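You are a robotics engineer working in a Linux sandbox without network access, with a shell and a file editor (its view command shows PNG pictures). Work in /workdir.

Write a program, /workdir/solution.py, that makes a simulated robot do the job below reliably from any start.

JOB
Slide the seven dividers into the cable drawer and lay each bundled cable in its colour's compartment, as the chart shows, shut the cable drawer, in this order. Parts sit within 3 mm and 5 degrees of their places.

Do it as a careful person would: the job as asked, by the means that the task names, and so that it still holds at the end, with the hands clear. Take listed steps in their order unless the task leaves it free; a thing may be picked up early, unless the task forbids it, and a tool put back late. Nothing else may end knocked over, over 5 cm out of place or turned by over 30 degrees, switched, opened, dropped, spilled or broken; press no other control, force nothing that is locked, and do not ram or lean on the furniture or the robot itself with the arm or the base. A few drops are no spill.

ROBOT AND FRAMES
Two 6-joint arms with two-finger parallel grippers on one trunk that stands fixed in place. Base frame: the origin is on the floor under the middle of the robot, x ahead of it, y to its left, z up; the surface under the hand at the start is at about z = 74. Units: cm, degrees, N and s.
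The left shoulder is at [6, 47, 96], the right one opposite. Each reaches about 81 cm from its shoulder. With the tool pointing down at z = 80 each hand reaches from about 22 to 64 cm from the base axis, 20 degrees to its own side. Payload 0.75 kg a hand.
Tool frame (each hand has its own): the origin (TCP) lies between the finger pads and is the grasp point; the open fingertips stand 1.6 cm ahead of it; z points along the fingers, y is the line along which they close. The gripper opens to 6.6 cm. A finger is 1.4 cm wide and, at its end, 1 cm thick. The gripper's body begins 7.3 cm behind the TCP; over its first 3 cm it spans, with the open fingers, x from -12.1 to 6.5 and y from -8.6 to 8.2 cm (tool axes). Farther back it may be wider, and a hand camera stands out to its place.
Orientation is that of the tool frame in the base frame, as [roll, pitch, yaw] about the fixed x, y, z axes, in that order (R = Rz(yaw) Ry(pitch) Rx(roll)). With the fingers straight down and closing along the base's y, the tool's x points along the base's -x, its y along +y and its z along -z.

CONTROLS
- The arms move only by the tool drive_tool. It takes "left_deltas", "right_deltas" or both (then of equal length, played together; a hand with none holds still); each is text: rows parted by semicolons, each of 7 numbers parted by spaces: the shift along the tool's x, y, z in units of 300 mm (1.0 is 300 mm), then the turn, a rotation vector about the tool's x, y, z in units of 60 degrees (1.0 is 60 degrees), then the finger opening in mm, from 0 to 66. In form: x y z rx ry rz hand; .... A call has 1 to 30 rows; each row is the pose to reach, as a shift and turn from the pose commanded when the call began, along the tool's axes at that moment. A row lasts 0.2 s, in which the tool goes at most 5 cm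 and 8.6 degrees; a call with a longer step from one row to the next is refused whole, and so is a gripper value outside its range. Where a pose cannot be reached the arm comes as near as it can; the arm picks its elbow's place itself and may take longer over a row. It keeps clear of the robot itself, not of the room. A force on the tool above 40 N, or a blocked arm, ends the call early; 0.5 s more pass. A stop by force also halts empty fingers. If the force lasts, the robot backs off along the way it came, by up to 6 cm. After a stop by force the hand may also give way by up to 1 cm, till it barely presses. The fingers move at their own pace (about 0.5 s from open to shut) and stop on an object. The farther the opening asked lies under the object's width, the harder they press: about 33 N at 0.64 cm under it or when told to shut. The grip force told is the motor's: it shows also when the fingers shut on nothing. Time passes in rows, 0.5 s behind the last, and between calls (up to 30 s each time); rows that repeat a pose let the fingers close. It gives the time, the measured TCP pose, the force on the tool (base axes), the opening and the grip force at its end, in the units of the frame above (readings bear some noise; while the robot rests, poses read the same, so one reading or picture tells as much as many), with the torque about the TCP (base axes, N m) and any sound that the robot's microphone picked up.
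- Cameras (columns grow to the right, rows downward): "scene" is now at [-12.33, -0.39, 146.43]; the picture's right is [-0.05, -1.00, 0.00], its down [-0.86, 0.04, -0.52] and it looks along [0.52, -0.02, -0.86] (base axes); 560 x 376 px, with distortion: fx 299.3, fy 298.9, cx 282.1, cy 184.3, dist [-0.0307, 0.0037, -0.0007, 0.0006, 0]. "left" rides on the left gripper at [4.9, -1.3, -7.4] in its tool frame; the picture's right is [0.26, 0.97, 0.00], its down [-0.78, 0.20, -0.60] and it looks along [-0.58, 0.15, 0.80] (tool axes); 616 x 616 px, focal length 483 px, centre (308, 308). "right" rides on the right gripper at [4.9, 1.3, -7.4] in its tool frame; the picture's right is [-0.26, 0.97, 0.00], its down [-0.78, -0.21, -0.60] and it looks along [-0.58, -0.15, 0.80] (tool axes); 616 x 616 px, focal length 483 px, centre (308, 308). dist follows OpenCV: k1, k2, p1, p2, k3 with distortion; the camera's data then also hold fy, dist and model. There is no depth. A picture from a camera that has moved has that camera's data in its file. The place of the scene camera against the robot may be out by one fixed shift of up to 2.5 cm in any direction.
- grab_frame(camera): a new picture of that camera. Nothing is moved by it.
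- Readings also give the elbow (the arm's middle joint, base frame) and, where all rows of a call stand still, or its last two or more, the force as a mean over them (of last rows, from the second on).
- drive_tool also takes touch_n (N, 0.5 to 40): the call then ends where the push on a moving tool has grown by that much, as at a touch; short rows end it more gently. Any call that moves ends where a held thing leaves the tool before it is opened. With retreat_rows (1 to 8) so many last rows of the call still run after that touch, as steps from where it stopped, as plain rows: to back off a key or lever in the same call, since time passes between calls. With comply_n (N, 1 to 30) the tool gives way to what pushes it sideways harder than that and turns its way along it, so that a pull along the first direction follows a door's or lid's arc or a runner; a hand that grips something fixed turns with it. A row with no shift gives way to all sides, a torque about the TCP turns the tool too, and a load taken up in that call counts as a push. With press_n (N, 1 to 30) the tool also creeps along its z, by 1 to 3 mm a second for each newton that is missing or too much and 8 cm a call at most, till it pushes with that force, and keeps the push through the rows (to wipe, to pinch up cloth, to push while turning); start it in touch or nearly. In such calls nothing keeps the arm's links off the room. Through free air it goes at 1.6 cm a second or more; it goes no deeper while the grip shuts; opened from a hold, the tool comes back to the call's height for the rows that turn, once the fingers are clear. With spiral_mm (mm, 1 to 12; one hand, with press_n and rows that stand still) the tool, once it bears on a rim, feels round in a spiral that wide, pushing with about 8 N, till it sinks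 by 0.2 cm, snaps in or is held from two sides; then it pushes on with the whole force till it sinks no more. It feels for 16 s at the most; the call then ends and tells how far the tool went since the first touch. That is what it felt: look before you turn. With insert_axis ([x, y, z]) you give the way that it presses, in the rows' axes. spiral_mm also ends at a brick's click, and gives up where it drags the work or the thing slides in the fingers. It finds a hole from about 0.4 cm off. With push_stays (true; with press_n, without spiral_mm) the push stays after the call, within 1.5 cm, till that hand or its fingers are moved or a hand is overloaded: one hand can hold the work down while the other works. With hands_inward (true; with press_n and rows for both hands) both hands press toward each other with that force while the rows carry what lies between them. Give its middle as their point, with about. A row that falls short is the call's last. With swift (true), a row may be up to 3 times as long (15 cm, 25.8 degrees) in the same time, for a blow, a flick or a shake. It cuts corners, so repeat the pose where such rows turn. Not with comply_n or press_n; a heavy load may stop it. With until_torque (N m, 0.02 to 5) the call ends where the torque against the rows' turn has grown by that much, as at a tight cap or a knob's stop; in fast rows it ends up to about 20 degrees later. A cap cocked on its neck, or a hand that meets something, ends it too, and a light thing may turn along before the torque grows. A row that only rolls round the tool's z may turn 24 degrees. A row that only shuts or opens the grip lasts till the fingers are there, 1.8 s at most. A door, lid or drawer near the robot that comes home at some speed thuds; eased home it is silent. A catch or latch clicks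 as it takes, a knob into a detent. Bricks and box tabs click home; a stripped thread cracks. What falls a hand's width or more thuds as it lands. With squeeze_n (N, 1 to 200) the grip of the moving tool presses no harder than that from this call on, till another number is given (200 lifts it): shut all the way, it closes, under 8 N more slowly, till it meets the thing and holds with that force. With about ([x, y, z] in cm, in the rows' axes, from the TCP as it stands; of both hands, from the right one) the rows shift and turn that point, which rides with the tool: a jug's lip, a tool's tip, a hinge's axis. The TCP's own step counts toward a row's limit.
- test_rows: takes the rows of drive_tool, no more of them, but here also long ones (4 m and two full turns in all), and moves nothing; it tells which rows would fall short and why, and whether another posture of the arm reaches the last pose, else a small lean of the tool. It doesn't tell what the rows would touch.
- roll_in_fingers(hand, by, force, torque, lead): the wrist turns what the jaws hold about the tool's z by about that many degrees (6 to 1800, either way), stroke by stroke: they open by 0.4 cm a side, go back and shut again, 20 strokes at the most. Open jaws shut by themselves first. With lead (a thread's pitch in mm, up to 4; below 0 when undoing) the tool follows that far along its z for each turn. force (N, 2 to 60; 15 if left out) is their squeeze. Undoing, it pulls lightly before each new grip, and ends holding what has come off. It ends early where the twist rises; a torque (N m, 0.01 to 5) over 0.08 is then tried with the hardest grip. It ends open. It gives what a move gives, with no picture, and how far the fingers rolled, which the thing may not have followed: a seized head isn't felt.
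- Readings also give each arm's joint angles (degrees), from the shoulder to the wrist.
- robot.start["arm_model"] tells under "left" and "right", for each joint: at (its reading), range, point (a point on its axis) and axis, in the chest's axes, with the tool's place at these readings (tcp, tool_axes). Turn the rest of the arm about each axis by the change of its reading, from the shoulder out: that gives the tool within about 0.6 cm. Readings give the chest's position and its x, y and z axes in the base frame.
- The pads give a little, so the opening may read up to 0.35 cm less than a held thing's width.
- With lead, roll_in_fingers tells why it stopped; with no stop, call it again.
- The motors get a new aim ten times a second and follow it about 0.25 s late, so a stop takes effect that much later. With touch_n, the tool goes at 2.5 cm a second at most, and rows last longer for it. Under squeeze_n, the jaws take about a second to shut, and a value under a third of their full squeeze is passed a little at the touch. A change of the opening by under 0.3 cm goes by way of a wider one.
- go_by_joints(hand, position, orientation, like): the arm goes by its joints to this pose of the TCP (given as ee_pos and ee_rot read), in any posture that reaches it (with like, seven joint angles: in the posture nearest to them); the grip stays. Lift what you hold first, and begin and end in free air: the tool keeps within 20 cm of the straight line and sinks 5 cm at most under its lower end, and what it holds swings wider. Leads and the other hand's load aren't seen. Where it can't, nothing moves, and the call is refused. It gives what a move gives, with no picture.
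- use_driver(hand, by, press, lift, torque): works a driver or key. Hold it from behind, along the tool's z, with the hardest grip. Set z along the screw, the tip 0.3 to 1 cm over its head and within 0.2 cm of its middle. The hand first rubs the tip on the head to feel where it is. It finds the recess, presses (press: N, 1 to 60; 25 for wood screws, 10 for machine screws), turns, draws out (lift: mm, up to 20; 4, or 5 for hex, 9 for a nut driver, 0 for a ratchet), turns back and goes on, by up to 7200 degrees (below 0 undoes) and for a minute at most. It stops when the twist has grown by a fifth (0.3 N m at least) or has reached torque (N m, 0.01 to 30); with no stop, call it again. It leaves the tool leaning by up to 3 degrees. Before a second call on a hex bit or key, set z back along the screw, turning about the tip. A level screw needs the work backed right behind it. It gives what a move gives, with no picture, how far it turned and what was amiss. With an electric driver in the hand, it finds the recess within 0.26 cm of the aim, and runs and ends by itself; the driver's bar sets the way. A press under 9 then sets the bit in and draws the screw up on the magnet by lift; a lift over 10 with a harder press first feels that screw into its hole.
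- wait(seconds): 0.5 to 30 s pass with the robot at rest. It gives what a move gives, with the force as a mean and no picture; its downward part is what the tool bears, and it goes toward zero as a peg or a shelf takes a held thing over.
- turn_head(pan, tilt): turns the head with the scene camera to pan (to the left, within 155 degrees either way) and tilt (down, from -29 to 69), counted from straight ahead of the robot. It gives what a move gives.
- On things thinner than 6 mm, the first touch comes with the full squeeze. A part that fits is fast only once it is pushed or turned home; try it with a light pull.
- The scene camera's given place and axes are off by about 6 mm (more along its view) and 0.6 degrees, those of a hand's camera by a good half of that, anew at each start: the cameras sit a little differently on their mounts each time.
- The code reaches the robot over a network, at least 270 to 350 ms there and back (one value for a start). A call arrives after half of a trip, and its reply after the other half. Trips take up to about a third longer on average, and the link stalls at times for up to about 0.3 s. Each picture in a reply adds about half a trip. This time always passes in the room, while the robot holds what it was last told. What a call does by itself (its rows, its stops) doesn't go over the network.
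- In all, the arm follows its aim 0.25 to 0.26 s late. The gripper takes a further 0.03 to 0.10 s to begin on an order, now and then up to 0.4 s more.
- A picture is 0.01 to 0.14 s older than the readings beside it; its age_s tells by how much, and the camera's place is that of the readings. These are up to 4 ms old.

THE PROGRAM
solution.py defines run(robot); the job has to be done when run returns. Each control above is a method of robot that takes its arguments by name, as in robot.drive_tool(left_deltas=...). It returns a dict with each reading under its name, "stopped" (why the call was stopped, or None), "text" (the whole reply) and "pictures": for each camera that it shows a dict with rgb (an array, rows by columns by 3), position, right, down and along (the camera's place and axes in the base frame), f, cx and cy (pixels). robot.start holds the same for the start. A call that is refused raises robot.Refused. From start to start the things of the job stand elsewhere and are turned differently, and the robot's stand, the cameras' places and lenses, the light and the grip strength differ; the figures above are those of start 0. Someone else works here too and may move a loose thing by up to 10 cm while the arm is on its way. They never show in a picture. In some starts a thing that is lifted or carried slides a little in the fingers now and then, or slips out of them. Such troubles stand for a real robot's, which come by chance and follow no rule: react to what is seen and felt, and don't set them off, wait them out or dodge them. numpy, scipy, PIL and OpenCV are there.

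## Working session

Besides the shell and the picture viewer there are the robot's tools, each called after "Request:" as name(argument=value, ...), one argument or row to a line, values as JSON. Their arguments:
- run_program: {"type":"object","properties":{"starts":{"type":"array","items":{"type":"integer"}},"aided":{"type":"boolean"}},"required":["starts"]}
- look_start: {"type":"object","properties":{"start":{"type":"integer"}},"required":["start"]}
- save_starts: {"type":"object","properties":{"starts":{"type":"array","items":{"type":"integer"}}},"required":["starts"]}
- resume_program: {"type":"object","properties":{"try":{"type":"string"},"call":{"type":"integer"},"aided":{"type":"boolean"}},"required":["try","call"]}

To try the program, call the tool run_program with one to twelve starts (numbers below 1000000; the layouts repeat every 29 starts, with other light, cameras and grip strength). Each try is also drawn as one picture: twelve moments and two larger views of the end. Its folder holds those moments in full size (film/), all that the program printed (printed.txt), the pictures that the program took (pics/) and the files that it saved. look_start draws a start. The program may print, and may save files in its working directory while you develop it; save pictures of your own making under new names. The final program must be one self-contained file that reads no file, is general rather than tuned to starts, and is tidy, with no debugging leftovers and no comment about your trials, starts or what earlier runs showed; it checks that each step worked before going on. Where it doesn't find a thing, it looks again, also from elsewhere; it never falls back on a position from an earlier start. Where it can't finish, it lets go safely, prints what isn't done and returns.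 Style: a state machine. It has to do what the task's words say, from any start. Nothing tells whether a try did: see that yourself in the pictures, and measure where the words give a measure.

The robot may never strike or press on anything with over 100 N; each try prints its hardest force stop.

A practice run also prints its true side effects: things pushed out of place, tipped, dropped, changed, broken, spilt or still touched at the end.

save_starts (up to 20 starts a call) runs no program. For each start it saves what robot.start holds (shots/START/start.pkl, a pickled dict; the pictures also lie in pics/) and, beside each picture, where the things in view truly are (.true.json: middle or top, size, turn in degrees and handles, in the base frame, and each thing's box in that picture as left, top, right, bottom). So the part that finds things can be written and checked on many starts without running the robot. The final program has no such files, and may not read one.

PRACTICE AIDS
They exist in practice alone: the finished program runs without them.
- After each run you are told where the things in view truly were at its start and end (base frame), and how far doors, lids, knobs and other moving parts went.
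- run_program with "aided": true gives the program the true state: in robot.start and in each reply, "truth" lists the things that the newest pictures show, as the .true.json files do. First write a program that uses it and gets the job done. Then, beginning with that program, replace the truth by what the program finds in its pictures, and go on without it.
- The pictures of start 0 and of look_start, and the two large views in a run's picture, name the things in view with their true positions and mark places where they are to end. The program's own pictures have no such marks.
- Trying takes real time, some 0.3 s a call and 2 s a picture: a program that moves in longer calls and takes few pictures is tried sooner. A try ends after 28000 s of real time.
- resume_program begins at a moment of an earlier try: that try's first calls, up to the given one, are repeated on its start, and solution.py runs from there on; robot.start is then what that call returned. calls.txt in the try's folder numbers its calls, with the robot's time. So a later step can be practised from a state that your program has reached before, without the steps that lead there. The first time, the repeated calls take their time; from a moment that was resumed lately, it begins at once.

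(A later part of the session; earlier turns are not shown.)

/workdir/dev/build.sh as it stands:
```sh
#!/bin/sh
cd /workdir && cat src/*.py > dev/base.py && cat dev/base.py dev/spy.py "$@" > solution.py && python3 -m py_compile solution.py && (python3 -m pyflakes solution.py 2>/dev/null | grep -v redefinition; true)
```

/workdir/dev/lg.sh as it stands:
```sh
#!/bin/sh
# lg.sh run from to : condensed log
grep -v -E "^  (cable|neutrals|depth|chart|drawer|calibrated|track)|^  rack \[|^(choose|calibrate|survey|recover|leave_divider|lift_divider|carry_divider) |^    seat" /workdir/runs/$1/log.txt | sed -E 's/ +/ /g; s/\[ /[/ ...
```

Request:
run_program(
  starts=[3,8,1],
  aided=true,
)

```text
start 3: the program ran to its end; ended at 474 s after 163 calls; force stops 0; side effects: none; picture: runs/041_start3/film.png
truly, at the start (base frame, cm): divider middle [38.2, -16.9, 76.6], turned -81.0 degrees; divider middle [38.6, -19.9, 76.6], turned -81.0 degrees; divider middle [39.1, -23.0, 76.6], turned -81.0 degrees; divider middle [39.6, -26.1, 76.6], turned -81.0 degrees; divider middle [40.0, -29.1, 76.6], turned -81.0 degrees; divider middle [40.5, -32.2, 76.6], turned -81.0 degrees; divider middle [41.0, -35.3, 76.6], turned -81.0 degrees; bundled cable middle [40.1, 3.8, 75.1], turned -90.0 degrees; bundled cable middle [43.0, -10.2, 75.1], turned -2.0 degrees; bundled cable middle [40.2, 54.4, 75.1], turned -166.0 degrees; bundled cable middle [30.7, -5.8, 75.1], turned -84.0 degrees; bundled cable middle [46.2, 17.8, 75.1], turned 0.0 degrees; bundled cable middle [38.9, 40.3, 75.1], turned -14.0 degrees; bundled cable middle [33.8, 16.6, 75.1], turned 176.0 degrees; bundled cable middle [43.3, 30.2, 75.1], turned -36.0 degrees; cable drawer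 middle [58.4, 8.5, 77.1], slid to 17.0 (shut 0.0, open 17.0)
truly, at the end (base frame, cm): divider middle [38.2, -16.9, 76.6], turned -81.0 degrees; divider middle [38.6, -19.9, 76.6], turned -81.0 degrees; divider middle [39.1, -23.0, 76.6], turned -81.0 degrees; divider middle [39.6, -26.1, 76.6], turned -81.0 degrees; divider middle [40.0, -29.1, 76.6], turned -81.0 degrees; divider middle [40.5, -32.2, 76.6], turned -81.0 degrees; divider middle [41.0, -35.3, 76.6], turned -81.0 degrees; bundled cable middle [40.1, 3.8, 75.1], turned -90.0 degrees; bundled cable middle [43.0, -10.2, 75.1], turned -2.0 degrees; bundled cable middle [40.2, 54.4, 75.1], turned -166.0 degrees; bundled cable middle [30.7, -5.8, 75.1], turned -84.0 degrees; bundled cable middle [46.2, 17.8, 75.1], turned 0.0 degrees; bundled cable middle [38.9, 40.3, 75.1], turned -14.0 degrees; bundled cable middle [33.8, 16.6, 75.1], turned 176.0 degrees; bundled cable middle [43.3, 30.2, 75.1], turned -36.0 degrees; cable drawer middle [58.4, 8.5, 77.1], slid to 17.0 (shut 0.0, open 17.0)
truly, parts that move: cable drawer slides from 0 (shut) to 170 (open) mm: 170 at the start, -0 to 170 on the way, 170 at the end
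Not done: the divider of groove 1, the divider of groove 2, the divider of groove 3, the divider of groove 4, the divider of groove 5, the divider of groove 6, the divider of groove 7, the white cable, the grey cable, the black cable, the blue cable, the green cable, the yellow cable, the pink cable, the red cable, shutting the drawer

start 8: the program ran to its end; ended at 498 s after 167 calls; force stops 0; side effects: none; picture: runs/041_start8/film.png
truly, at the start (base frame, cm): divider middle [36.3, -20.0, 76.6], turned -97.0 degrees; divider middle [36.0, -23.1, 76.6], turned -97.0 degrees; divider middle [35.6, -26.1, 76.6], turned -97.0 degrees; divider middle [35.2, -29.2, 76.6], turned -97.0 degrees; divider middle [34.8, -32.3, 76.6], turned -97.0 degrees; divider middle [34.5, -35.4, 76.6], turned -97.0 degrees; divider middle [34.1, -38.5, 76.6], turned -97.0 degrees; bundled cable middle [29.9, 13.0, 75.1], turned -131.0 degrees; bundled cable middle [32.0, -10.3, 75.1], turned 28.0 degrees; bundled cable middle [31.0, 49.3, 75.1], turned -6.0 degrees; bundled cable middle [34.0, 2.4, 75.1], turned -1.0 degrees; bundled cable middle [41.9, 15.5, 75.1], turned 137.0 degrees; bundled cable middle [32.6, 31.3, 75.1], turned -5.0 degrees; bundled cable middle [49.8, 38.3, 75.1], turned -113.0 degrees; bundled cable middle [39.4, 25.0, 75.1], turned -2.0 degrees; cable drawer middle [53.4, 3.5, 77.1], slid to 17.0 (shut 0.0, open 17.0)
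truly, at the end (base frame, cm): divider middle [36.3, -20.0, 76.6], turned -97.0 degrees; divider middle [36.0, -23.1, 76.6], turned -97.0 degrees; divider middle [35.6, -26.1, 76.6], turned -97.0 degrees; divider middle [35.2, -29.2, 76.6], turned -97.0 degrees; divider middle [34.8, -32.3, 76.6], turned -97.0 degrees; divider middle [34.5, -35.4, 76.6], turned -97.0 degrees; divider middle [34.1, -38.5, 76.6], turned -97.0 degrees; bundled cable middle [29.9, 13.0, 75.1], turned -131.0 degrees; bundled cable middle [32.0, -10.3, 75.1], turned 28.0 degrees; bundled cable middle [31.0, 49.3, 75.1], turned -6.0 degrees; bundled cable middle [34.0, 2.4, 75.1], turned -1.0 degrees; bundled cable middle [41.9, 15.5, 75.1], turned 137.0 degrees; bundled cable middle [32.6, 31.3, 75.1], turned -5.0 degrees; bundled cable middle [49.8, 38.3, 75.1], turned -113.0 degrees; bundled cable middle [39.4, 25.0, 75.1], turned -2.0 degrees; cable drawer middle [53.4, 3.5, 77.1], slid to 17.0 (shut 0.0, open 17.0)
truly, parts that move: cable drawer slides from 0 (shut) to 170 (open) mm: 170 at the start, -0 to 170 on the way, 170 at the end
Not done: the divider of groove 1, the divider of groove 2, the divider of groove 3, the divider of groove 4, the divider of groove 5, the divider of groove 6, the divider of groove 7, the white cable, the grey cable, the black cable, the blue cable, the green cable, the yellow cable, the pink cable, the red cable, shutting the drawer

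start 1: the program ran to its end; ended at 426 s after 158 calls; force stops 0; side effects: none; picture: runs/041_start1/film.png
truly, at the start (base frame, cm): divider middle [40.6, -40.8, 76.6], turned -114.0 degrees; divider middle [39.4, -43.6, 76.6], turned -114.0 degrees; divider middle [38.1, -46.4, 76.6], turned -114.0 degrees; divider middle [36.9, -49.3, 76.6], turned -114.0 degrees; divider middle [35.6, -52.1, 76.6], turned -114.0 degrees; divider middle [34.4, -54.9, 76.6], turned -114.0 degrees; divider middle [33.1, -57.8, 76.6], turned -114.0 degrees; bundled cable middle [31.6, -6.9, 75.1], turned -160.0 degrees; bundled cable middle [34.1, -33.4, 75.1], turned 179.0 degrees; bundled cable middle [39.0, 34.7, 75.1], turned -146.0 degrees; bundled cable middle [28.8, -16.8, 75.1], turned -90.0 degrees; bundled cable middle [43.7, -5.5, 75.1], turned -101.0 degrees; bundled cable middle [34.8, 21.2, 75.1], turned -93.0 degrees; bundled cable middle [37.7, -15.0, 75.1], turned -173.0 degrees; bundled cable middle [27.4, 7.4, 75.1], turned 71.0 degrees; cable drawer middle [53.4, -16.5, 77.1], slid to 17.0 (shut 0.0, open 17.0)
truly, at the end (base frame, cm): divider middle [40.6, -40.8, 76.6], turned -114.0 degrees; divider middle [39.4, -43.6, 76.6], turned -114.0 degrees; divider middle [38.1, -46.4, 76.6], turned -114.0 degrees; divider middle [36.9, -49.3, 76.6], turned -114.0 degrees; divider middle [35.6, -52.1, 76.6], turned -114.0 degrees; divider middle [34.4, -54.9, 76.6], turned -114.0 degrees; divider middle [33.1, -57.8, 76.6], turned -114.0 degrees; bundled cable middle [31.6, -6.9, 75.1], turned -160.0 degrees; bundled cable middle [34.1, -33.4, 75.1], turned 179.0 degrees; bundled cable middle [39.0, 34.7, 75.1], turned -146.0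 degrees; bundled cable middle [28.8, -16.8, 75.1], turned -90.0 degrees; bundled cable middle [43.7, -5.5, 75.1], turned -101.0 degrees; bundled cable middle [34.8, 21.2, 75.1], turned -93.0 degrees; bundled cable middle [37.7, -15.0, 75.1], turned -173.0 degrees; bundled cable middle [27.4, 7.4, 75.1], turned 71.0 degrees; cable drawer middle [53.4, -16.5, 77.1], slid to 17.0 (shut 0.0, open 17.0)
truly, parts that move: cable drawer slides from 0 (shut) to 170 (open) mm: 170 at the start, -0 to 170 on the way, 170 at the end
Not done: the divider of groove 1, the divider of groove 2, the divider of groove 3, the divider of groove 4, the divider of groove 5, the divider of groove 6, the divider of groove 7, the white cable, the grey cable, the black cable, the blue cable, the green cable, the yellow cable, the pink cable, the red cable, shutting the drawer
```

```bash
cd /workdir && for s in 3 8 1; do echo == $s; grep -E "TRUE|SETBACK|!!" runs/041_start$s/log.txt | awk '{printf "%s->%.1f(true %s) ", $4,$5,$6} END{print ""}'; done
```

```text
== 3
17->17.0(true 17.0) 2.5->3.6(true 5.0) 0.0->0.0(true 0.0) 13->13.0(true 12.8) 2.5->3.6(true 5.1) 0.0->0.0(true 0.0) 9.3->9.3(true 9.2) 2.5->3.5(true 4.9) 0.0->0.0(true 0.0) 8.6->8.6(true 8.2) 0.0->0.0(true 0.0) 
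== 8
17->17.0(true 17.0) 2.5->4.0(true 5.8) 0.0->0.0(true 0.0) 13->12.0(true 12.1) 2.5->3.7(true 5.4) 0.0->0.0(true 0.0) 9.3->8.5(true 8.6) 2.5->3.7(true 5.3) 0.0->0.0(true 0.0) 8.6->7.7(true 7.8) 0.0->0.0(true 0.0) 
== 1
17->17.0(true 17.0) 2.5->3.4(true 4.7) 0.0->0.0(true 0.0) 13->13.0(true 12.9) 2.5->3.4(true 4.8) 0.0->0.0(true 0.0) 9.3->9.3(true 9.1) 2.5->3.4(true 4.7) 0.0->0.0(true 0.0) 8.6->8.6(true 8.3) 0.0->0.0(true 0.0) 
```

```bash
cd /workdir && sh dev/build.sh && cp -r src keep/src_042 && cat dev/final.sh dev/sum.py | head -40; df -h /workdir | tail -1
```

```text
#!/bin/sh
# tidy build: the sources without the lines that are marked for development
cd /workdir && cat src/*.py | grep -v '#dbg$' | python3 -c "
import sys,re
s=sys.stdin.read(); s=re.sub(r'\n{4,}','\n\n\n',s).rstrip()+'\n'; open('solution.py','w').write(s)" && python3 -m py_compile solution.py && (python3 -m pyflakes solution.py 2>/dev/null; true)
import pickle, json, numpy as np, cv2
ims=[]
for s in range(29):
    st=pickle.load(open(f'shots/{s}/start.pkl','rb'))
    th={}
    for c in ['scene','left','right']:
        for t in json.load(open(f'shots/{s}/pics/000_{c}.true.json'))['things']:
            th[(t['name'],tuple(t['centre']))]=t
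    th=list(th.values())
    d=[t for t in th if t['name']=='divider']; cb=[t for t in th if t['name']=='bundled cable']; dr=[t for t in th if t['name']=='cable drawer']
    other=[t['name'] for t in th if t['name'] not in('divider','bundled cable','cable drawer')]
    print(s,'drawer',dr[0]['centre'],dr[0]['handles'],dr[0]['axis'],dr[0]['now'],dr[0]['shut_open'],'| div',len(d),d[0]['centre'],d[-1]['centre'],d[0]['yaw'],d[0]['size'],other)
    print('     cables',len(cb),[(t['centre'][0],t['centre'][1],t['yaw']) for t in cb], cb[0]['size'], cb[0]['centre'][2])
    ims.append(st['pictures']['scene']['rgb'])
for k in range(0,29,6):
    sub=[cv2.resize(i[:260],None,fx=1.5,fy=1.5,interpolation=cv2.INTER_CUBIC) for i in ims[k:k+6]]
    while len(sub)<6: sub.append(sub[0]*0)
    m=np.vstack([np.hstack(sub[i:i+2]) for i in range(0,6,2)])
    cv2.imwrite(f'dev/m{k}.png',m[...,::-1])
/dev/vda        252G  3.9G   78G   5% /
```

Request:
run_program(
  starts=[1031,1035,2001,2004,2007,2010,2013,2016,2019,2022,2025,2028],
)

```text
start 1031: the program ran to its end; ended at 1007 s after 447 calls; force stops 0; side effects: none; picture: runs/042_start1031/film.png
truly, at the start (base frame, cm): divider middle [33.6, -21.6, 76.6], turned -75.0 degrees; divider middle [34.4, -24.6, 76.6], turned -75.0 degrees; divider middle [35.2, -27.6, 76.6], turned -75.0 degrees; divider middle [36.0, -30.6, 76.6], turned -75.0 degrees; divider middle [36.8, -33.6, 76.6], turned -75.0 degrees; divider middle [37.6, -36.5, 76.6], turned -75.0 degrees; divider middle [38.4, -39.5, 76.6], turned -75.0 degrees; bundled cable middle [32.8, -6.6, 75.1], turned -168.0 degrees; bundled cable middle [29.5, 4.4, 75.1], turned -58.0 degrees; bundled cable middle [34.1, 30.4, 75.1], turned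 147.0 degrees; bundled cable middle [40.2, -14.4, 75.1], turned 174.0 degrees; bundled cable middle [41.2, 13.1, 75.1], turned 48.0 degrees; bundled cable middle [29.7, 16.9, 75.1], turned -100.0 degrees; bundled cable middle [43.6, -4.3, 75.1], turned -105.0 degrees; bundled cable middle [40.7, 43.2, 75.1], turned 122.0 degrees; cable drawer middle [53.4, -6.5, 77.1], slid to 17.0 (shut 0.0, open 17.0)
truly, at the end (base frame, cm): bundled cable middle [72.0, -27.4, 76.9], turned -1.0 degrees; cable drawer middle [70.4, -6.5, 77.1], slid to -0.0 (shut 0.0, open 17.0); slotted block middle [35.9, -30.5, 74.9], turned -75.0 degrees; gadget plug middle [44.4, 64.7, 74.4], turned -90.0 degrees
truly, parts that move: cable drawer slides from 0 (shut) to 170 (open) mm: 170 at the start, -0 to 170 on the way, -0 at the end
lay_cable: the right arm finds no free way
Done.

start 1035: the program ran to its end; ended at 1272 s after 559 calls; force stops 0; side effects: none; picture: runs/042_start1035/film.png
truly, at the start (base frame, cm): divider middle [36.9, -15.2, 76.6], turned -95.0 degrees; divider middle [36.7, -18.2, 76.6], turned -95.0 degrees; divider middle [36.4, -21.3, 76.6], turned -95.0 degrees; divider middle [36.1, -24.4, 76.6], turned -95.0 degrees; divider middle [35.8, -27.5, 76.6], turned -95.0 degrees; divider middle [35.6, -30.6, 76.6], turned -95.0 degrees; divider middle [35.3, -33.7, 76.6], turned -95.0 degrees; bundled cable middle [31.2, 9.2, 75.1], turned 170.0 degrees; bundled cable middle [38.8, -2.7, 75.1], turned 168.0 degrees; bundled cable middle [45.3, 41.8, 75.1], turned 137.0 degrees; bundled cable middle [33.5, 3.7, 75.1], turned -180.0 degrees; bundled cable middle [40.4, 21.9, 75.1], turned -13.0 degrees; bundled cable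 middle [32.6, 40.6, 75.1], turned -68.0 degrees; bundled cable middle [28.4, 20.5, 75.1], turned -99.0 degrees; bundled cable middle [37.9, 30.0, 75.1], turned -26.0 degrees; cable drawer middle [53.4, 8.5, 77.1], slid to 17.0 (shut 0.0, open 17.0)
truly, at the end (base frame, cm): 
truly, parts that move: cable drawer slides from 0 (shut) to 170 (open) mm: 170 at the start, 113.8 to 170 on the way, 127 at the end
take_divider: no divider is where it was expected
take_divider: no divider is where it was expected
find_stray: a divider is missing
take_stray: the fingers find no room round the dropped divider
Done.

start 2001: the program ran to its end; ended at 1057 s after 473 calls; force stops 0; side effects: none; picture: runs/042_start2001/film.png
truly, at the start (base frame, cm): divider middle [35.3, -31.3, 76.6], turned -68.0 degrees; divider middle [36.5, -34.1, 76.6], turned -68.0 degrees; divider middle [37.7, -37.0, 76.6], turned -68.0 degrees; divider middle [38.9, -39.9, 76.6], turned -68.0 degrees; divider middle [40.0, -42.7, 76.6], turned -68.0 degrees; divider middle [41.2, -45.6, 76.6], turned -68.0 degrees; divider middle [42.4, -48.5, 76.6], turned -68.0 degrees; bundled cable middle [43.8, -2.3, 75.1], turned 103.0 degrees; bundled cable middle [37.0, -24.3, 75.1], turned 7.0 degrees; bundled cable middle [33.8, 38.1, 75.1], turned -102.0 degrees; bundled cable middle [36.1, -15.2, 75.1], turned 168.0 degrees; bundled cable middle [36.0, 8.8, 75.1], turned -168.0 degrees; bundled cable middle [42.5, 22.6, 75.1], turned -152.0 degrees; bundled cable middle [29.9, -2.6, 75.1], turned -70.0 degrees; bundled cable middle [45.7, 41.1, 75.1], turned 167.0 degrees; cable drawer middle [53.4, -6.5, 77.1], slid to 17.0 (shut 0.0, open 17.0)
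truly, at the end (base frame, cm): 
truly, parts that move: cable drawer slides from 0 (shut) to 170 (open) mm: 170 at the start, 3.6 to 170 on the way, 3.6 at the end
Done.

start 2004: the program ran to its end; ended at 1083 s after 484 calls; force stops 0; side effects: none; picture: runs/042_start2004/film.png
truly, at the start (base frame, cm): divider middle [38.2, -16.9, 76.6], turned -81.0 degrees; divider middle [38.6, -19.9, 76.6], turned -81.0 degrees; divider middle [39.1, -23.0, 76.6], turned -81.0 degrees; divider middle [39.6, -26.1, 76.6], turned -81.0 degrees; divider middle [40.0, -29.1, 76.6], turned -81.0 degrees; divider middle [40.5, -32.2, 76.6], turned -81.0 degrees; divider middle [41.0, -35.3, 76.6], turned -81.0 degrees; bundled cable middle [40.1, 3.8, 75.1], turned -90.0 degrees; bundled cable middle [43.0, -10.2, 75.1], turned -2.0 degrees; bundled cable middle [40.2, 54.4, 75.1], turned -166.0 degrees; bundled cable middle [30.7, -5.8, 75.1], turned -84.0 degrees; bundled cable middle [46.2, 17.8, 75.1], turned 0.0 degrees; bundled cable middle [38.9, 40.3, 75.1], turned -14.0 degrees; bundled cable middle [33.8, 16.6, 75.1], turned 176.0 degrees; bundled cable middle [43.3, 30.2, 75.1], turned -36.0 degrees; cable drawer middle [58.4, 8.5, 77.1], slid to 17.0 (shut 0.0, open 17.0)
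truly, at the end (base frame, cm): 
truly, parts that move: cable drawer slides from 0 (shut) to 170 (open) mm: 170 at the start, 27.9 to 170 on the way, 27.9 at the end
Done.

start 2007: the program ran to its end; ended at 1242 s after 549 calls; force stops 0; side effects: none; picture: runs/042_start2007/film.png
truly, at the start (base frame, cm): divider middle [38.3, -15.4, 76.6], turned -82.0 degrees; divider middle [38.7, -18.5, 76.6], turned -82.0 degrees; divider middle [39.1, -21.6, 76.6], turned -82.0 degrees; divider middle [39.5, -24.7, 76.6], turned -82.0 degrees; divider middle [39.9, -27.7, 76.6], turned -82.0 degrees; divider middle [40.3, -30.8, 76.6], turned -82.0 degrees; divider middle [40.8, -33.9, 76.6], turned -82.0 degrees; bundled cable middle [34.0, 19.4, 75.1], turned -154.0 degrees; bundled cable middle [38.8, -7.5, 75.1], turned 24.0 degrees; bundled cable middle [46.4, 42.0, 75.1], turned 85.0 degrees; bundled cable middle [46.3, 7.9, 75.1], turned 163.0 degrees; bundled cable middle [33.4, 51.0, 75.1], turned 111.0 degrees; bundled cable middle [35.4, 36.7, 75.1], turned 149.0 degrees; bundled cable middle [43.6, 18.7, 75.1], turned -97.0 degrees; bundled cable middle [49.5, 28.2, 75.1], turned -88.0 degrees; cable drawer middle [58.4, 8.5, 77.1], slid to 17.0 (shut 0.0, open 17.0)
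truly, at the end (base frame, cm): 
truly, parts that move: cable drawer slides from 0 (shut) to 170 (open) mm: 170 at the start, 133 to 170 on the way, 133 at the end
Done.

start 2010: the program ran to its end; ended at 1071 s after 473 calls; force stops 0; side effects: none; picture: runs/042_start2010/film.png
truly, at the start (base frame, cm): divider middle [38.9, -31.1, 76.6], turned -98.0 degrees; divider middle [38.5, -34.2, 76.6], turned -98.0 degrees; divider middle [38.1, -37.3, 76.6], turned -98.0 degrees; divider middle [37.7, -40.3, 76.6], turned -98.0 degrees; divider middle [37.3, -43.4, 76.6], turned -98.0 degrees; divider middle [36.9, -46.5, 76.6], turned -98.0 degrees; divider middle [36.5, -49.6, 76.6], turned -98.0 degrees; bundled cable middle [30.0, -1.3, 75.1], turned 162.0 degrees; bundled cable middle [33.4, -24.2, 75.1], turned -172.0 degrees; bundled cable middle [52.1, 30.2, 75.1], turned 50.0 degrees; bundled cable middle [35.9, -14.2, 75.1], turned 105.0 degrees; bundled cable middle [28.8, 12.5, 75.1], turned -69.0 degrees; bundled cable middle [40.5, 14.3, 75.1], turned 165.0 degrees; bundled cable middle [39.9, -2.0, 75.1], turned -71.0 degrees; bundled cable middle [31.9, 43.9, 75.1], turned -37.0 degrees; cable drawer middle [53.4, -6.5, 77.1], slid to 17.0 (shut 0.0, open 17.0)
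truly, at the end (base frame, cm): bundled cable middle [71.8, -27.4, 76.9], turned -177.0 degrees; cable drawer middle [70.4, -6.5, 77.1], slid to -0.0 (shut 0.0, open 17.0); slotted block middle [37.7, -40.2, 74.9], turned -98.0 degrees; gadget plug middle [44.5, 64.7, 74.4], turned -90.0 degrees
truly, parts that move: cable drawer slides from 0 (shut) to 170 (open) mm: 170 at the start, -0 to 170 on the way, -0 at the end
hand_over: the left arm cannot get there
Done.

start 2013: the program ran to its end; ended at 1013 s after 475 calls; force stops 0; side effects: none; picture: runs/042_start2013/film.png
truly, at the start (base frame, cm): divider middle [42.0, -35.0, 76.6], turned -68.0 degrees; divider middle [43.1, -37.9, 76.6], turned -68.0 degrees; divider middle [44.2, -40.8, 76.6], turned -68.0 degrees; divider middle [45.4, -43.7, 76.6], turned -68.0 degrees; divider middle [46.5, -46.5, 76.6], turned -68.0 degrees; divider middle [47.7, -49.4, 76.6], turned -68.0 degrees; divider middle [48.8, -52.3, 76.6], turned -68.0 degrees; bundled cable middle [39.7, -9.3, 75.1], turned 171.0 degrees; bundled cable middle [45.8, -26.3, 75.1], turned 7.0 degrees; bundled cable middle [31.4, 33.3, 75.1], turned 66.0 degrees; bundled cable middle [41.4, -18.9, 75.1], turned 6.0 degrees; bundled cable middle [45.3, 7.7, 75.1], turned 4.0 degrees; bundled cable middle [36.8, 15.1, 75.1], turned 18.0 degrees; bundled cable middle [35.0, -0.4, 75.1], turned -26.0 degrees; bundled cable middle [41.3, 29.7, 75.1], turned -135.0 degrees; cable drawer middle [58.4, -11.5, 77.1], slid to 17.0 (shut 0.0, open 17.0)
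truly, at the end (base frame, cm): bundled cable middle [77.0, -32.1, 76.9], turned 180.0 degrees; cable drawer middle [75.4, -11.5, 77.1], slid to -0.0 (shut 0.0, open 17.0); slotted block middle [45.4, -43.4, 74.9], turned -70.0 degrees; gadget plug middle [49.5, 59.6, 74.4], turned -90.0 degrees
truly, parts that move: cable drawer slides from 0 (shut) to 170 (open) mm: 170 at the start, -0 to 170 on the way, -0 at the end
Done.

start 2016: the program ran to its end; ended at 1009 s after 459 calls; force stops 0; side effects: none; picture: runs/042_start2016/film.png
truly, at the start (base frame, cm): divider middle [33.3, -8.2, 76.6], turned -64.0 degrees; divider middle [34.7, -10.9, 76.6], turned -64.0 degrees; divider middle [36.1, -13.7, 76.6], turned -64.0 degrees; divider middle [37.4, -16.5, 76.6], turned -64.0 degrees; divider middle [38.8, -19.3, 76.6], turned -64.0 degrees; divider middle [40.2, -22.1, 76.6], turned -64.0 degrees; divider middle [41.6, -24.8, 76.6], turned -64.0 degrees; bundled cable middle [32.7, 15.2, 75.1], turned -170.0 degrees; bundled cable middle [39.5, 1.6, 75.1], turned 8.0 degrees; bundled cable middle [47.5, 57.4, 75.1], turned 19.0 degrees; bundled cable middle [36.9, 7.7, 75.1], turned 170.0 degrees; bundled cable middle [30.7, 27.2, 75.1], turned 180.0 degrees; bundled cable middle [45.0, 45.4, 75.1], turned 3.0 degrees; bundled cable middle [33.6, 20.5, 75.1], turned 180.0 degrees; bundled cable middle [39.7, 35.8, 75.1], turned 4.0 degrees; cable drawer middle [53.4, 13.5, 77.1], slid to 17.0 (shut 0.0, open 17.0)
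truly, at the end (base frame, cm): 
truly, parts that move: cable drawer slides from 0 (shut) to 170 (open) mm: 170 at the start, 168.3 to 170 on the way, 170 at the end
Done.

start 2019: the program ran to its end; ended at 1013 s after 472 calls; force stops 0; side effects: none; picture: runs/042_start2019/film.png
truly, at the start (base frame, cm): divider middle [34.4, -27.3, 76.6], turned -82.0 degrees; divider middle [34.9, -30.4, 76.6], turned -82.0 degrees; divider middle [35.3, -33.5, 76.6], turned -82.0 degrees; divider middle [35.7, -36.5, 76.6], turned -82.0 degrees; divider middle [36.2, -39.6, 76.6], turned -82.0 degrees; divider middle [36.6, -42.7, 76.6], turned -82.0 degrees; divider middle [37.0, -45.7, 76.6], turned -82.0 degrees; bundled cable middle [37.2, -5.2, 75.1], turned -170.0 degrees; bundled cable middle [32.9, -20.9, 75.1], turned -4.0 degrees; bundled cable middle [37.5, 17.9, 75.1], turned -119.0 degrees; bundled cable middle [38.4, -12.0, 75.1], turned 178.0 degrees; bundled cable middle [28.9, 10.7, 75.1], turned -80.0 degrees; bundled cable middle [31.0, 45.7, 75.1], turned 107.0 degrees; bundled cable middle [34.3, 30.7, 75.1], turned -123.0 degrees; bundled cable middle [38.8, 3.9, 75.1], turned 29.0 degrees; cable drawer middle [53.4, -6.5, 77.1], slid to 17.0 (shut 0.0, open 17.0)
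truly, at the end (base frame, cm): bundled cable middle [71.8, -21.6, 76.9], turned -177.0 degrees; cable drawer middle [70.4, -6.5, 77.1], slid to -0.0 (shut 0.0, open 17.0); slotted block middle [35.8, -36.7, 74.9], turned -83.0 degrees; gadget plug middle [44.4, 64.7, 74.4], turned -90.0 degrees
truly, parts that move: cable drawer slides from 0 (shut) to 170 (open) mm: 170 at the start, -0 to 170 on the way, -0 at the end
Done.

start 2022: the program ran to its end; ended at 1225 s after 562 calls; force stops 0; side effects: none; picture: runs/042_start2022/film.png
truly, at the start (base frame, cm): divider middle [32.7, -26.9, 76.6], turned -81.0 degrees; divider middle [33.2, -29.9, 76.6], turned -81.0 degrees; divider middle [33.6, -33.0, 76.6], turned -81.0 degrees; divider middle [34.1, -36.1, 76.6], turned -81.0 degrees; divider middle [34.6, -39.1, 76.6], turned -81.0 degrees; divider middle [35.0, -42.2, 76.6], turned -81.0 degrees; divider middle [35.5, -45.3, 76.6], turned -81.0 degrees; bundled cable middle [26.8, -3.4, 75.1], turned -85.0 degrees; bundled cable middle [40.1, -52.1, 75.1], turned -4.0 degrees; bundled cable middle [49.4, 27.1, 75.1], turned 125.0 degrees; bundled cable middle [37.1, -14.8, 75.1], turned -179.0 degrees; bundled cable middle [38.8, 11.8, 75.1], turned -64.0 degrees; bundled cable middle [35.9, 38.9, 75.1], turned -78.0 degrees; bundled cable middle [38.1, -3.1, 75.1], turned 158.0 degrees; bundled cable middle [37.6, 24.3, 75.1], turned -163.0 degrees; cable drawer middle [53.4, -6.5, 77.1], slid to 17.0 (shut 0.0, open 17.0)
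truly, at the end (base frame, cm): bundled cable middle [71.7, -27.2, 76.9], turned 178.0 degrees; cable drawer middle [70.4, -6.5, 77.1], slid to -0.0 (shut 0.0, open 17.0); slotted block middle [34.1, -35.8, 74.9], turned -82.0 degrees; gadget plug middle [44.5, 64.7, 74.4], turned -90.0 degrees
truly, parts that move: cable drawer slides from 0 (shut) to 170 (open) mm: 170 at the start, -0 to 170 on the way, -0 at the end
Done.

start 2025: the program ran to its end; ended at 1190 s after 517 calls; force stops 0; side effects: none; picture: runs/042_start2025/film.png
truly, at the start (base frame, cm): divider middle [40.5, -14.4, 76.6], turned -74.0 degrees; divider middle [41.3, -17.4, 76.6], turned -74.0 degrees; divider middle [42.2, -20.4, 76.6], turned -74.0 degrees; divider middle [43.1, -23.3, 76.6], turned -74.0 degrees; divider middle [44.0, -26.3, 76.6], turned -74.0 degrees; divider middle [44.9, -29.3, 76.6], turned -74.0 degrees; divider middle [45.7, -32.3, 76.6], turned -74.0 degrees; bundled cable middle [39.4, 10.4, 75.1], turned -170.0 degrees; bundled cable middle [38.5, -5.7, 75.1], turned -173.0 degrees; bundled cable middle [43.6, 34.3, 75.1], turned 25.0 degrees; bundled cable middle [39.7, 0.6, 75.1], turned 176.0 degrees; bundled cable middle [37.5, 21.4, 75.1], turned 19.0 degrees; bundled cable middle [55.2, 41.5, 75.1], turned -139.0 degrees; bundled cable middle [49.5, -5.0, 75.1], turned -87.0 degrees; bundled cable middle [47.8, 19.4, 75.1], turned -88.0 degrees; cable drawer middle [58.4, 8.5, 77.1], slid to 17.0 (shut 0.0, open 17.0)
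truly, at the end (base frame, cm): 
truly, parts that move: cable drawer slides from 0 (shut) to 170 (open) mm: 170 at the start, 113.2 to 170 on the way, 170 at the end
take_cable: the fingers missed the cable
Done.

start 2028: the program ran to its end; ended at 876 s after 420 calls; force stops 0; side effects: none; picture: runs/042_start2028/film.png
truly, at the start (base frame, cm): divider middle [41.7, -36.4, 76.6], turned -73.0 degrees; divider middle [42.6, -39.4, 76.6], turned -73.0 degrees; divider middle [43.5, -42.3, 76.6], turned -73.0 degrees; divider middle [44.4, -45.3, 76.6], turned -73.0 degrees; divider middle [45.3, -48.3, 76.6], turned -73.0 degrees; divider middle [46.2, -51.2, 76.6], turned -73.0 degrees; divider middle [47.1, -54.2, 76.6], turned -73.0 degrees; bundled cable middle [38.5, 6.4, 75.1], turned -6.0 degrees; bundled cable middle [40.5, -29.6, 75.1], turned -169.0 degrees; bundled cable middle [44.2, 40.4, 75.1], turned -87.0 degrees; bundled cable middle [39.5, -21.1, 75.1], turned 141.0 degrees; bundled cable middle [29.9, 1.7, 75.1], turned -92.0 degrees; bundled cable middle [37.0, 15.7, 75.1], turned 20.0 degrees; bundled cable middle [37.7, -10.2, 75.1], turned -26.0 degrees; bundled cable middle [59.7, 20.0, 75.1], turned 42.0 degrees; cable drawer middle [58.4, -11.5, 77.1], slid to 17.0 (shut 0.0, open 17.0)
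truly, at the end (base frame, cm): bundled cable middle [77.0, -32.6, 76.9], turned -1.0 degrees; cable drawer middle [75.4, -11.5, 77.1], slid to -0.0 (shut 0.0, open 17.0); slotted block middle [44.2, -44.5, 74.9], turned -76.0 degrees; gadget plug middle [49.5, 59.7, 74.4], turned -90.0 degrees
truly, parts that move: cable drawer slides from 0 (shut) to 170 (open) mm: 170 at the start, -0 to 170 on the way, -0 at the end
Done.
```

```bash
cd /workdir && ls runs/042_start2016/film; ls runs/042_start2016/pics | tail -4; tail -12 runs/042_start2016/log.txt | cut -c1-150; tail -4 runs/042_start2016/calls.txt
```

```text
00_0s.png
01_41s.png
02_81s.png
03_109s.png
04_169s.png
05_245s.png
06_347s.png
07_492s.png
08_677s.png
09_794s.png
10_929s.png
11_1009s.png
498_right.json
498_right.png
511_scene.json
511_scene.png
   lowered [ 0.13 -0.02  0.26  0.26 -0.2  -0.04] 1.95
   opened 2.65 2.65
check_cable 445 967.0
  track [-0.04  0.04  0.04  0.08  0.01 -0.03] 183 0.9
  CABLE red right [ 0.3 -0.1 -3. ] 0.62 true None
choose 447 968.9
shut 447 968.9
  at start [-0.05  0.3   0.07 -0.48 -0.26  0.39] [0.09 0.3  0.01] [-2.   1.9  4.6]
  felt 0.4 -0.09472863137727082 [-12.9   7.5   4.3]
  felt 0.8 -0.022837120355659938 [-22.5   9.4   7.9]
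  slid 17.0 short 0.022837120355659938 F [-22.5   9.4   7.9]
  depth 16.2 0.8280922431865828
456 999.6 s drive_tool
457 1006.7 s drive_tool
458 1008.1 s turn_head
459 1008.6 s grab_frame
```

View /workdir/runs/042_start2016/film.png

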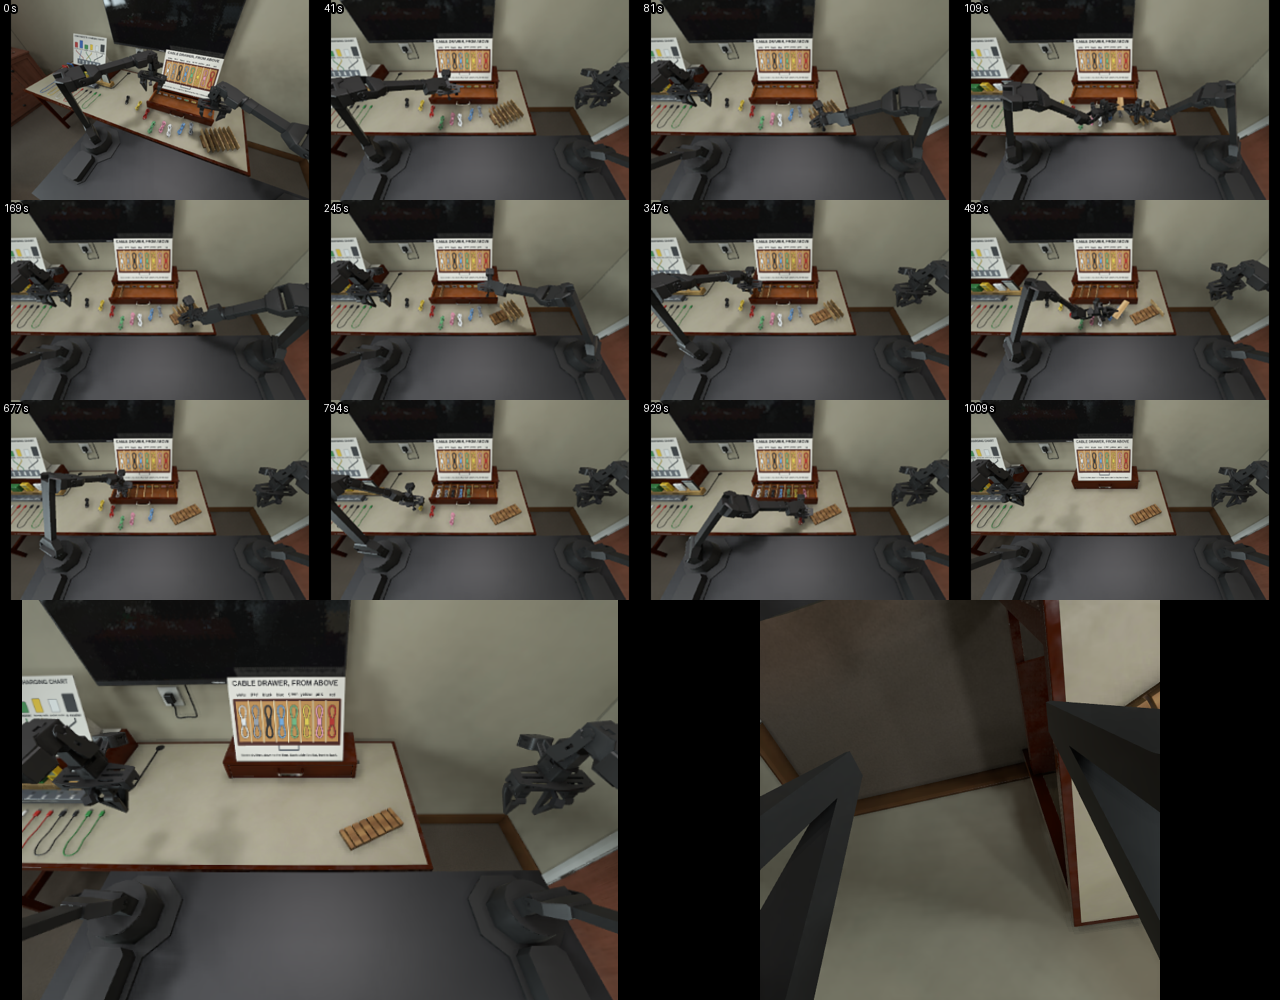

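```bash
cd /workdir && for s in 1031 1035 2010 2025; do echo == $s; sh dev/lg.sh 042_start$s 1 2000 150 | grep -B7 -A4 -m2 SETBACK; done; for r in runs/042*; do echo $r $(tail -2 $r/log.txt | awk '{print $1,$2,$4}' | tr '\n' ' ' | cut -c1-60); done
```

```text
== 1031
 CABLE black left [0.4 0.3 2.] 0.5 true None
take_cable 281 585.8
 plan blue right [0. -0.41] [0.44 0. -0.9] 4.8 spot None
 sight blue 284 [0.2 0.4 0.] 0.75 true None
 hand [-0.1 0.1 -0.14 -0.05 -0.11 -0.14]
 gap 1.86
lay_cable 288 607.1
SETBACK lay_cable the right arm finds no free way 288
lay_cable 294 623.6
 route 1.8 1 21 [8.22 1.95]
 route 1.8 1 25 [8.22 1.95]
 route 1.8 3 27 [8.22 1.95]
== 1035
 sight 242 [-7.51 0.01 2.71] [7.39 -0.03 2.64] False true None F [1.9 -1.5 3.9]
check_divider 245 492.3
 DIVIDER 3 left [-0.09 0.01] true None
take_divider 247 494.6
 first 6 [1.76 -1.05 -0.04 1.25 0.75 6.16] 261 0.72
 rack 6 [0. 0. 1.] 0.62
 take 252 [0.04 0.64 0.04 -0.49 -0.01 -3.66] 192 0.49 true None
SETBACK take_divider no divider is where it was expected 252
 [0.2 0.2 0.04]] [0.95 0.92 0.75]
take_divider 258 519.3
 first 6 [1.28 -0.54 -0.5 0.46 1.17 2.66] 285 0.78
 rack 6 [-0.01 0.6 -2.] 0.6
 take 263 [-0.02 0.76 -0.07 -1.94 -0. -1.77] 88 0.28 true None
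SETBACK take_divider no divider is where it was expected 263
 [0.2 0.2 0.04]] [0.95 0.92 0.75]
find_stray 270 556.4
 guess [35.48 -27.66 76.61] [108.22 11.8 -91.26] 0.46 19.2 3467
 guess [35.34 -25.5 77.58] [90.96 -1.33 -95.05] 0.37 15.6 2902
== 2010
 hand [0.01 0.08 0.07 -0.23 0.15 0.56]
 gap 0.3 0.4 True
 held [-0.1 0. -0.08 0.26 -0.87 0.32] 151 0.99
hand_over 163 333.5
 pass right [35.56 0. 90.] [-90. -20. -30.] [44.59 29.71 118.82 -37.66 -58.45 -87.4]
 held [-0.01 -0.04 0.2 -0.38 1.31 0.17] 152 0.98
 take 170 [-0.79 -0.01 0.48 1.07 -1.24 -1.02] 407 0.86 true None
SETBACK hand_over the left arm cannot get there 170
 [0.21 0.09 0.16]] [0.93 0.91 0.89]
 held [-0.01 0.01 -0.05 0.13 -0.52 0.04] 153 0.98
hand_over 179 377.9
 pass right [35.56 0. 90.] [-90. -20. -30.] [43.99 29.74 118.72 -39.27 -58.83 -86.78]
== 2025
 plan grey left [0. -0.43] [0.34 0. -0.94] 4.8 spot None
 sight grey 297 [0.3 -0.4 -2.] 0.81 true None
take_cable 297 641.3
 plan grey left [0. -0.41] [0.44 0. -0.9] 4.8 spot None
 sight grey 299 [0.4 0. 0.] 0.82 true None
 hand [-0.47 -0.12 -0.42 0.05 -0.36 -0.04]
 gap 0.02
SETBACK take_cable the fingers missed the cable 302
 [0.23 0.05]] [0.92 0.86]
take_cable 308 663.2
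 plan black left [0. -0.43] [0.34 0. -0.94] 4.8 spot None
 sight black 310 [0.1 -0.3 3.] 0.77 true None
runs/042_start1031 slid 17.0 -0.08392742365490857 depth 16.500000000000004
runs/042_start1035 slid 17.0 0.06500724391499109 depth 16.3
runs/042_start2001 route 1.8 29 depth 16.3
runs/042_start2004 route 1.8 31 depth 16.1
runs/042_start2007 slid 17.0 -0.08395533095150572 depth 16.2
runs/042_start2010 slid 17.0 -0.04661629512862215 depth 16.1
runs/042_start2013 slid 17.0 -0.11173655988667096 depth 16.3
runs/042_start2016 slid 17.0 0.022837120355659938 depth 16.2
runs/042_start2019 slid 17.0 -0.021238513687187627 depth 16.400000000000002
runs/042_start2022 slid 17.0 -0.0793084073758259 depth 16.6
runs/042_start2025 slid 17.0 0.04924159088739342 depth 16.2
runs/042_start2028 slid 17.0 0.002360625358125908 depth 16.1
```

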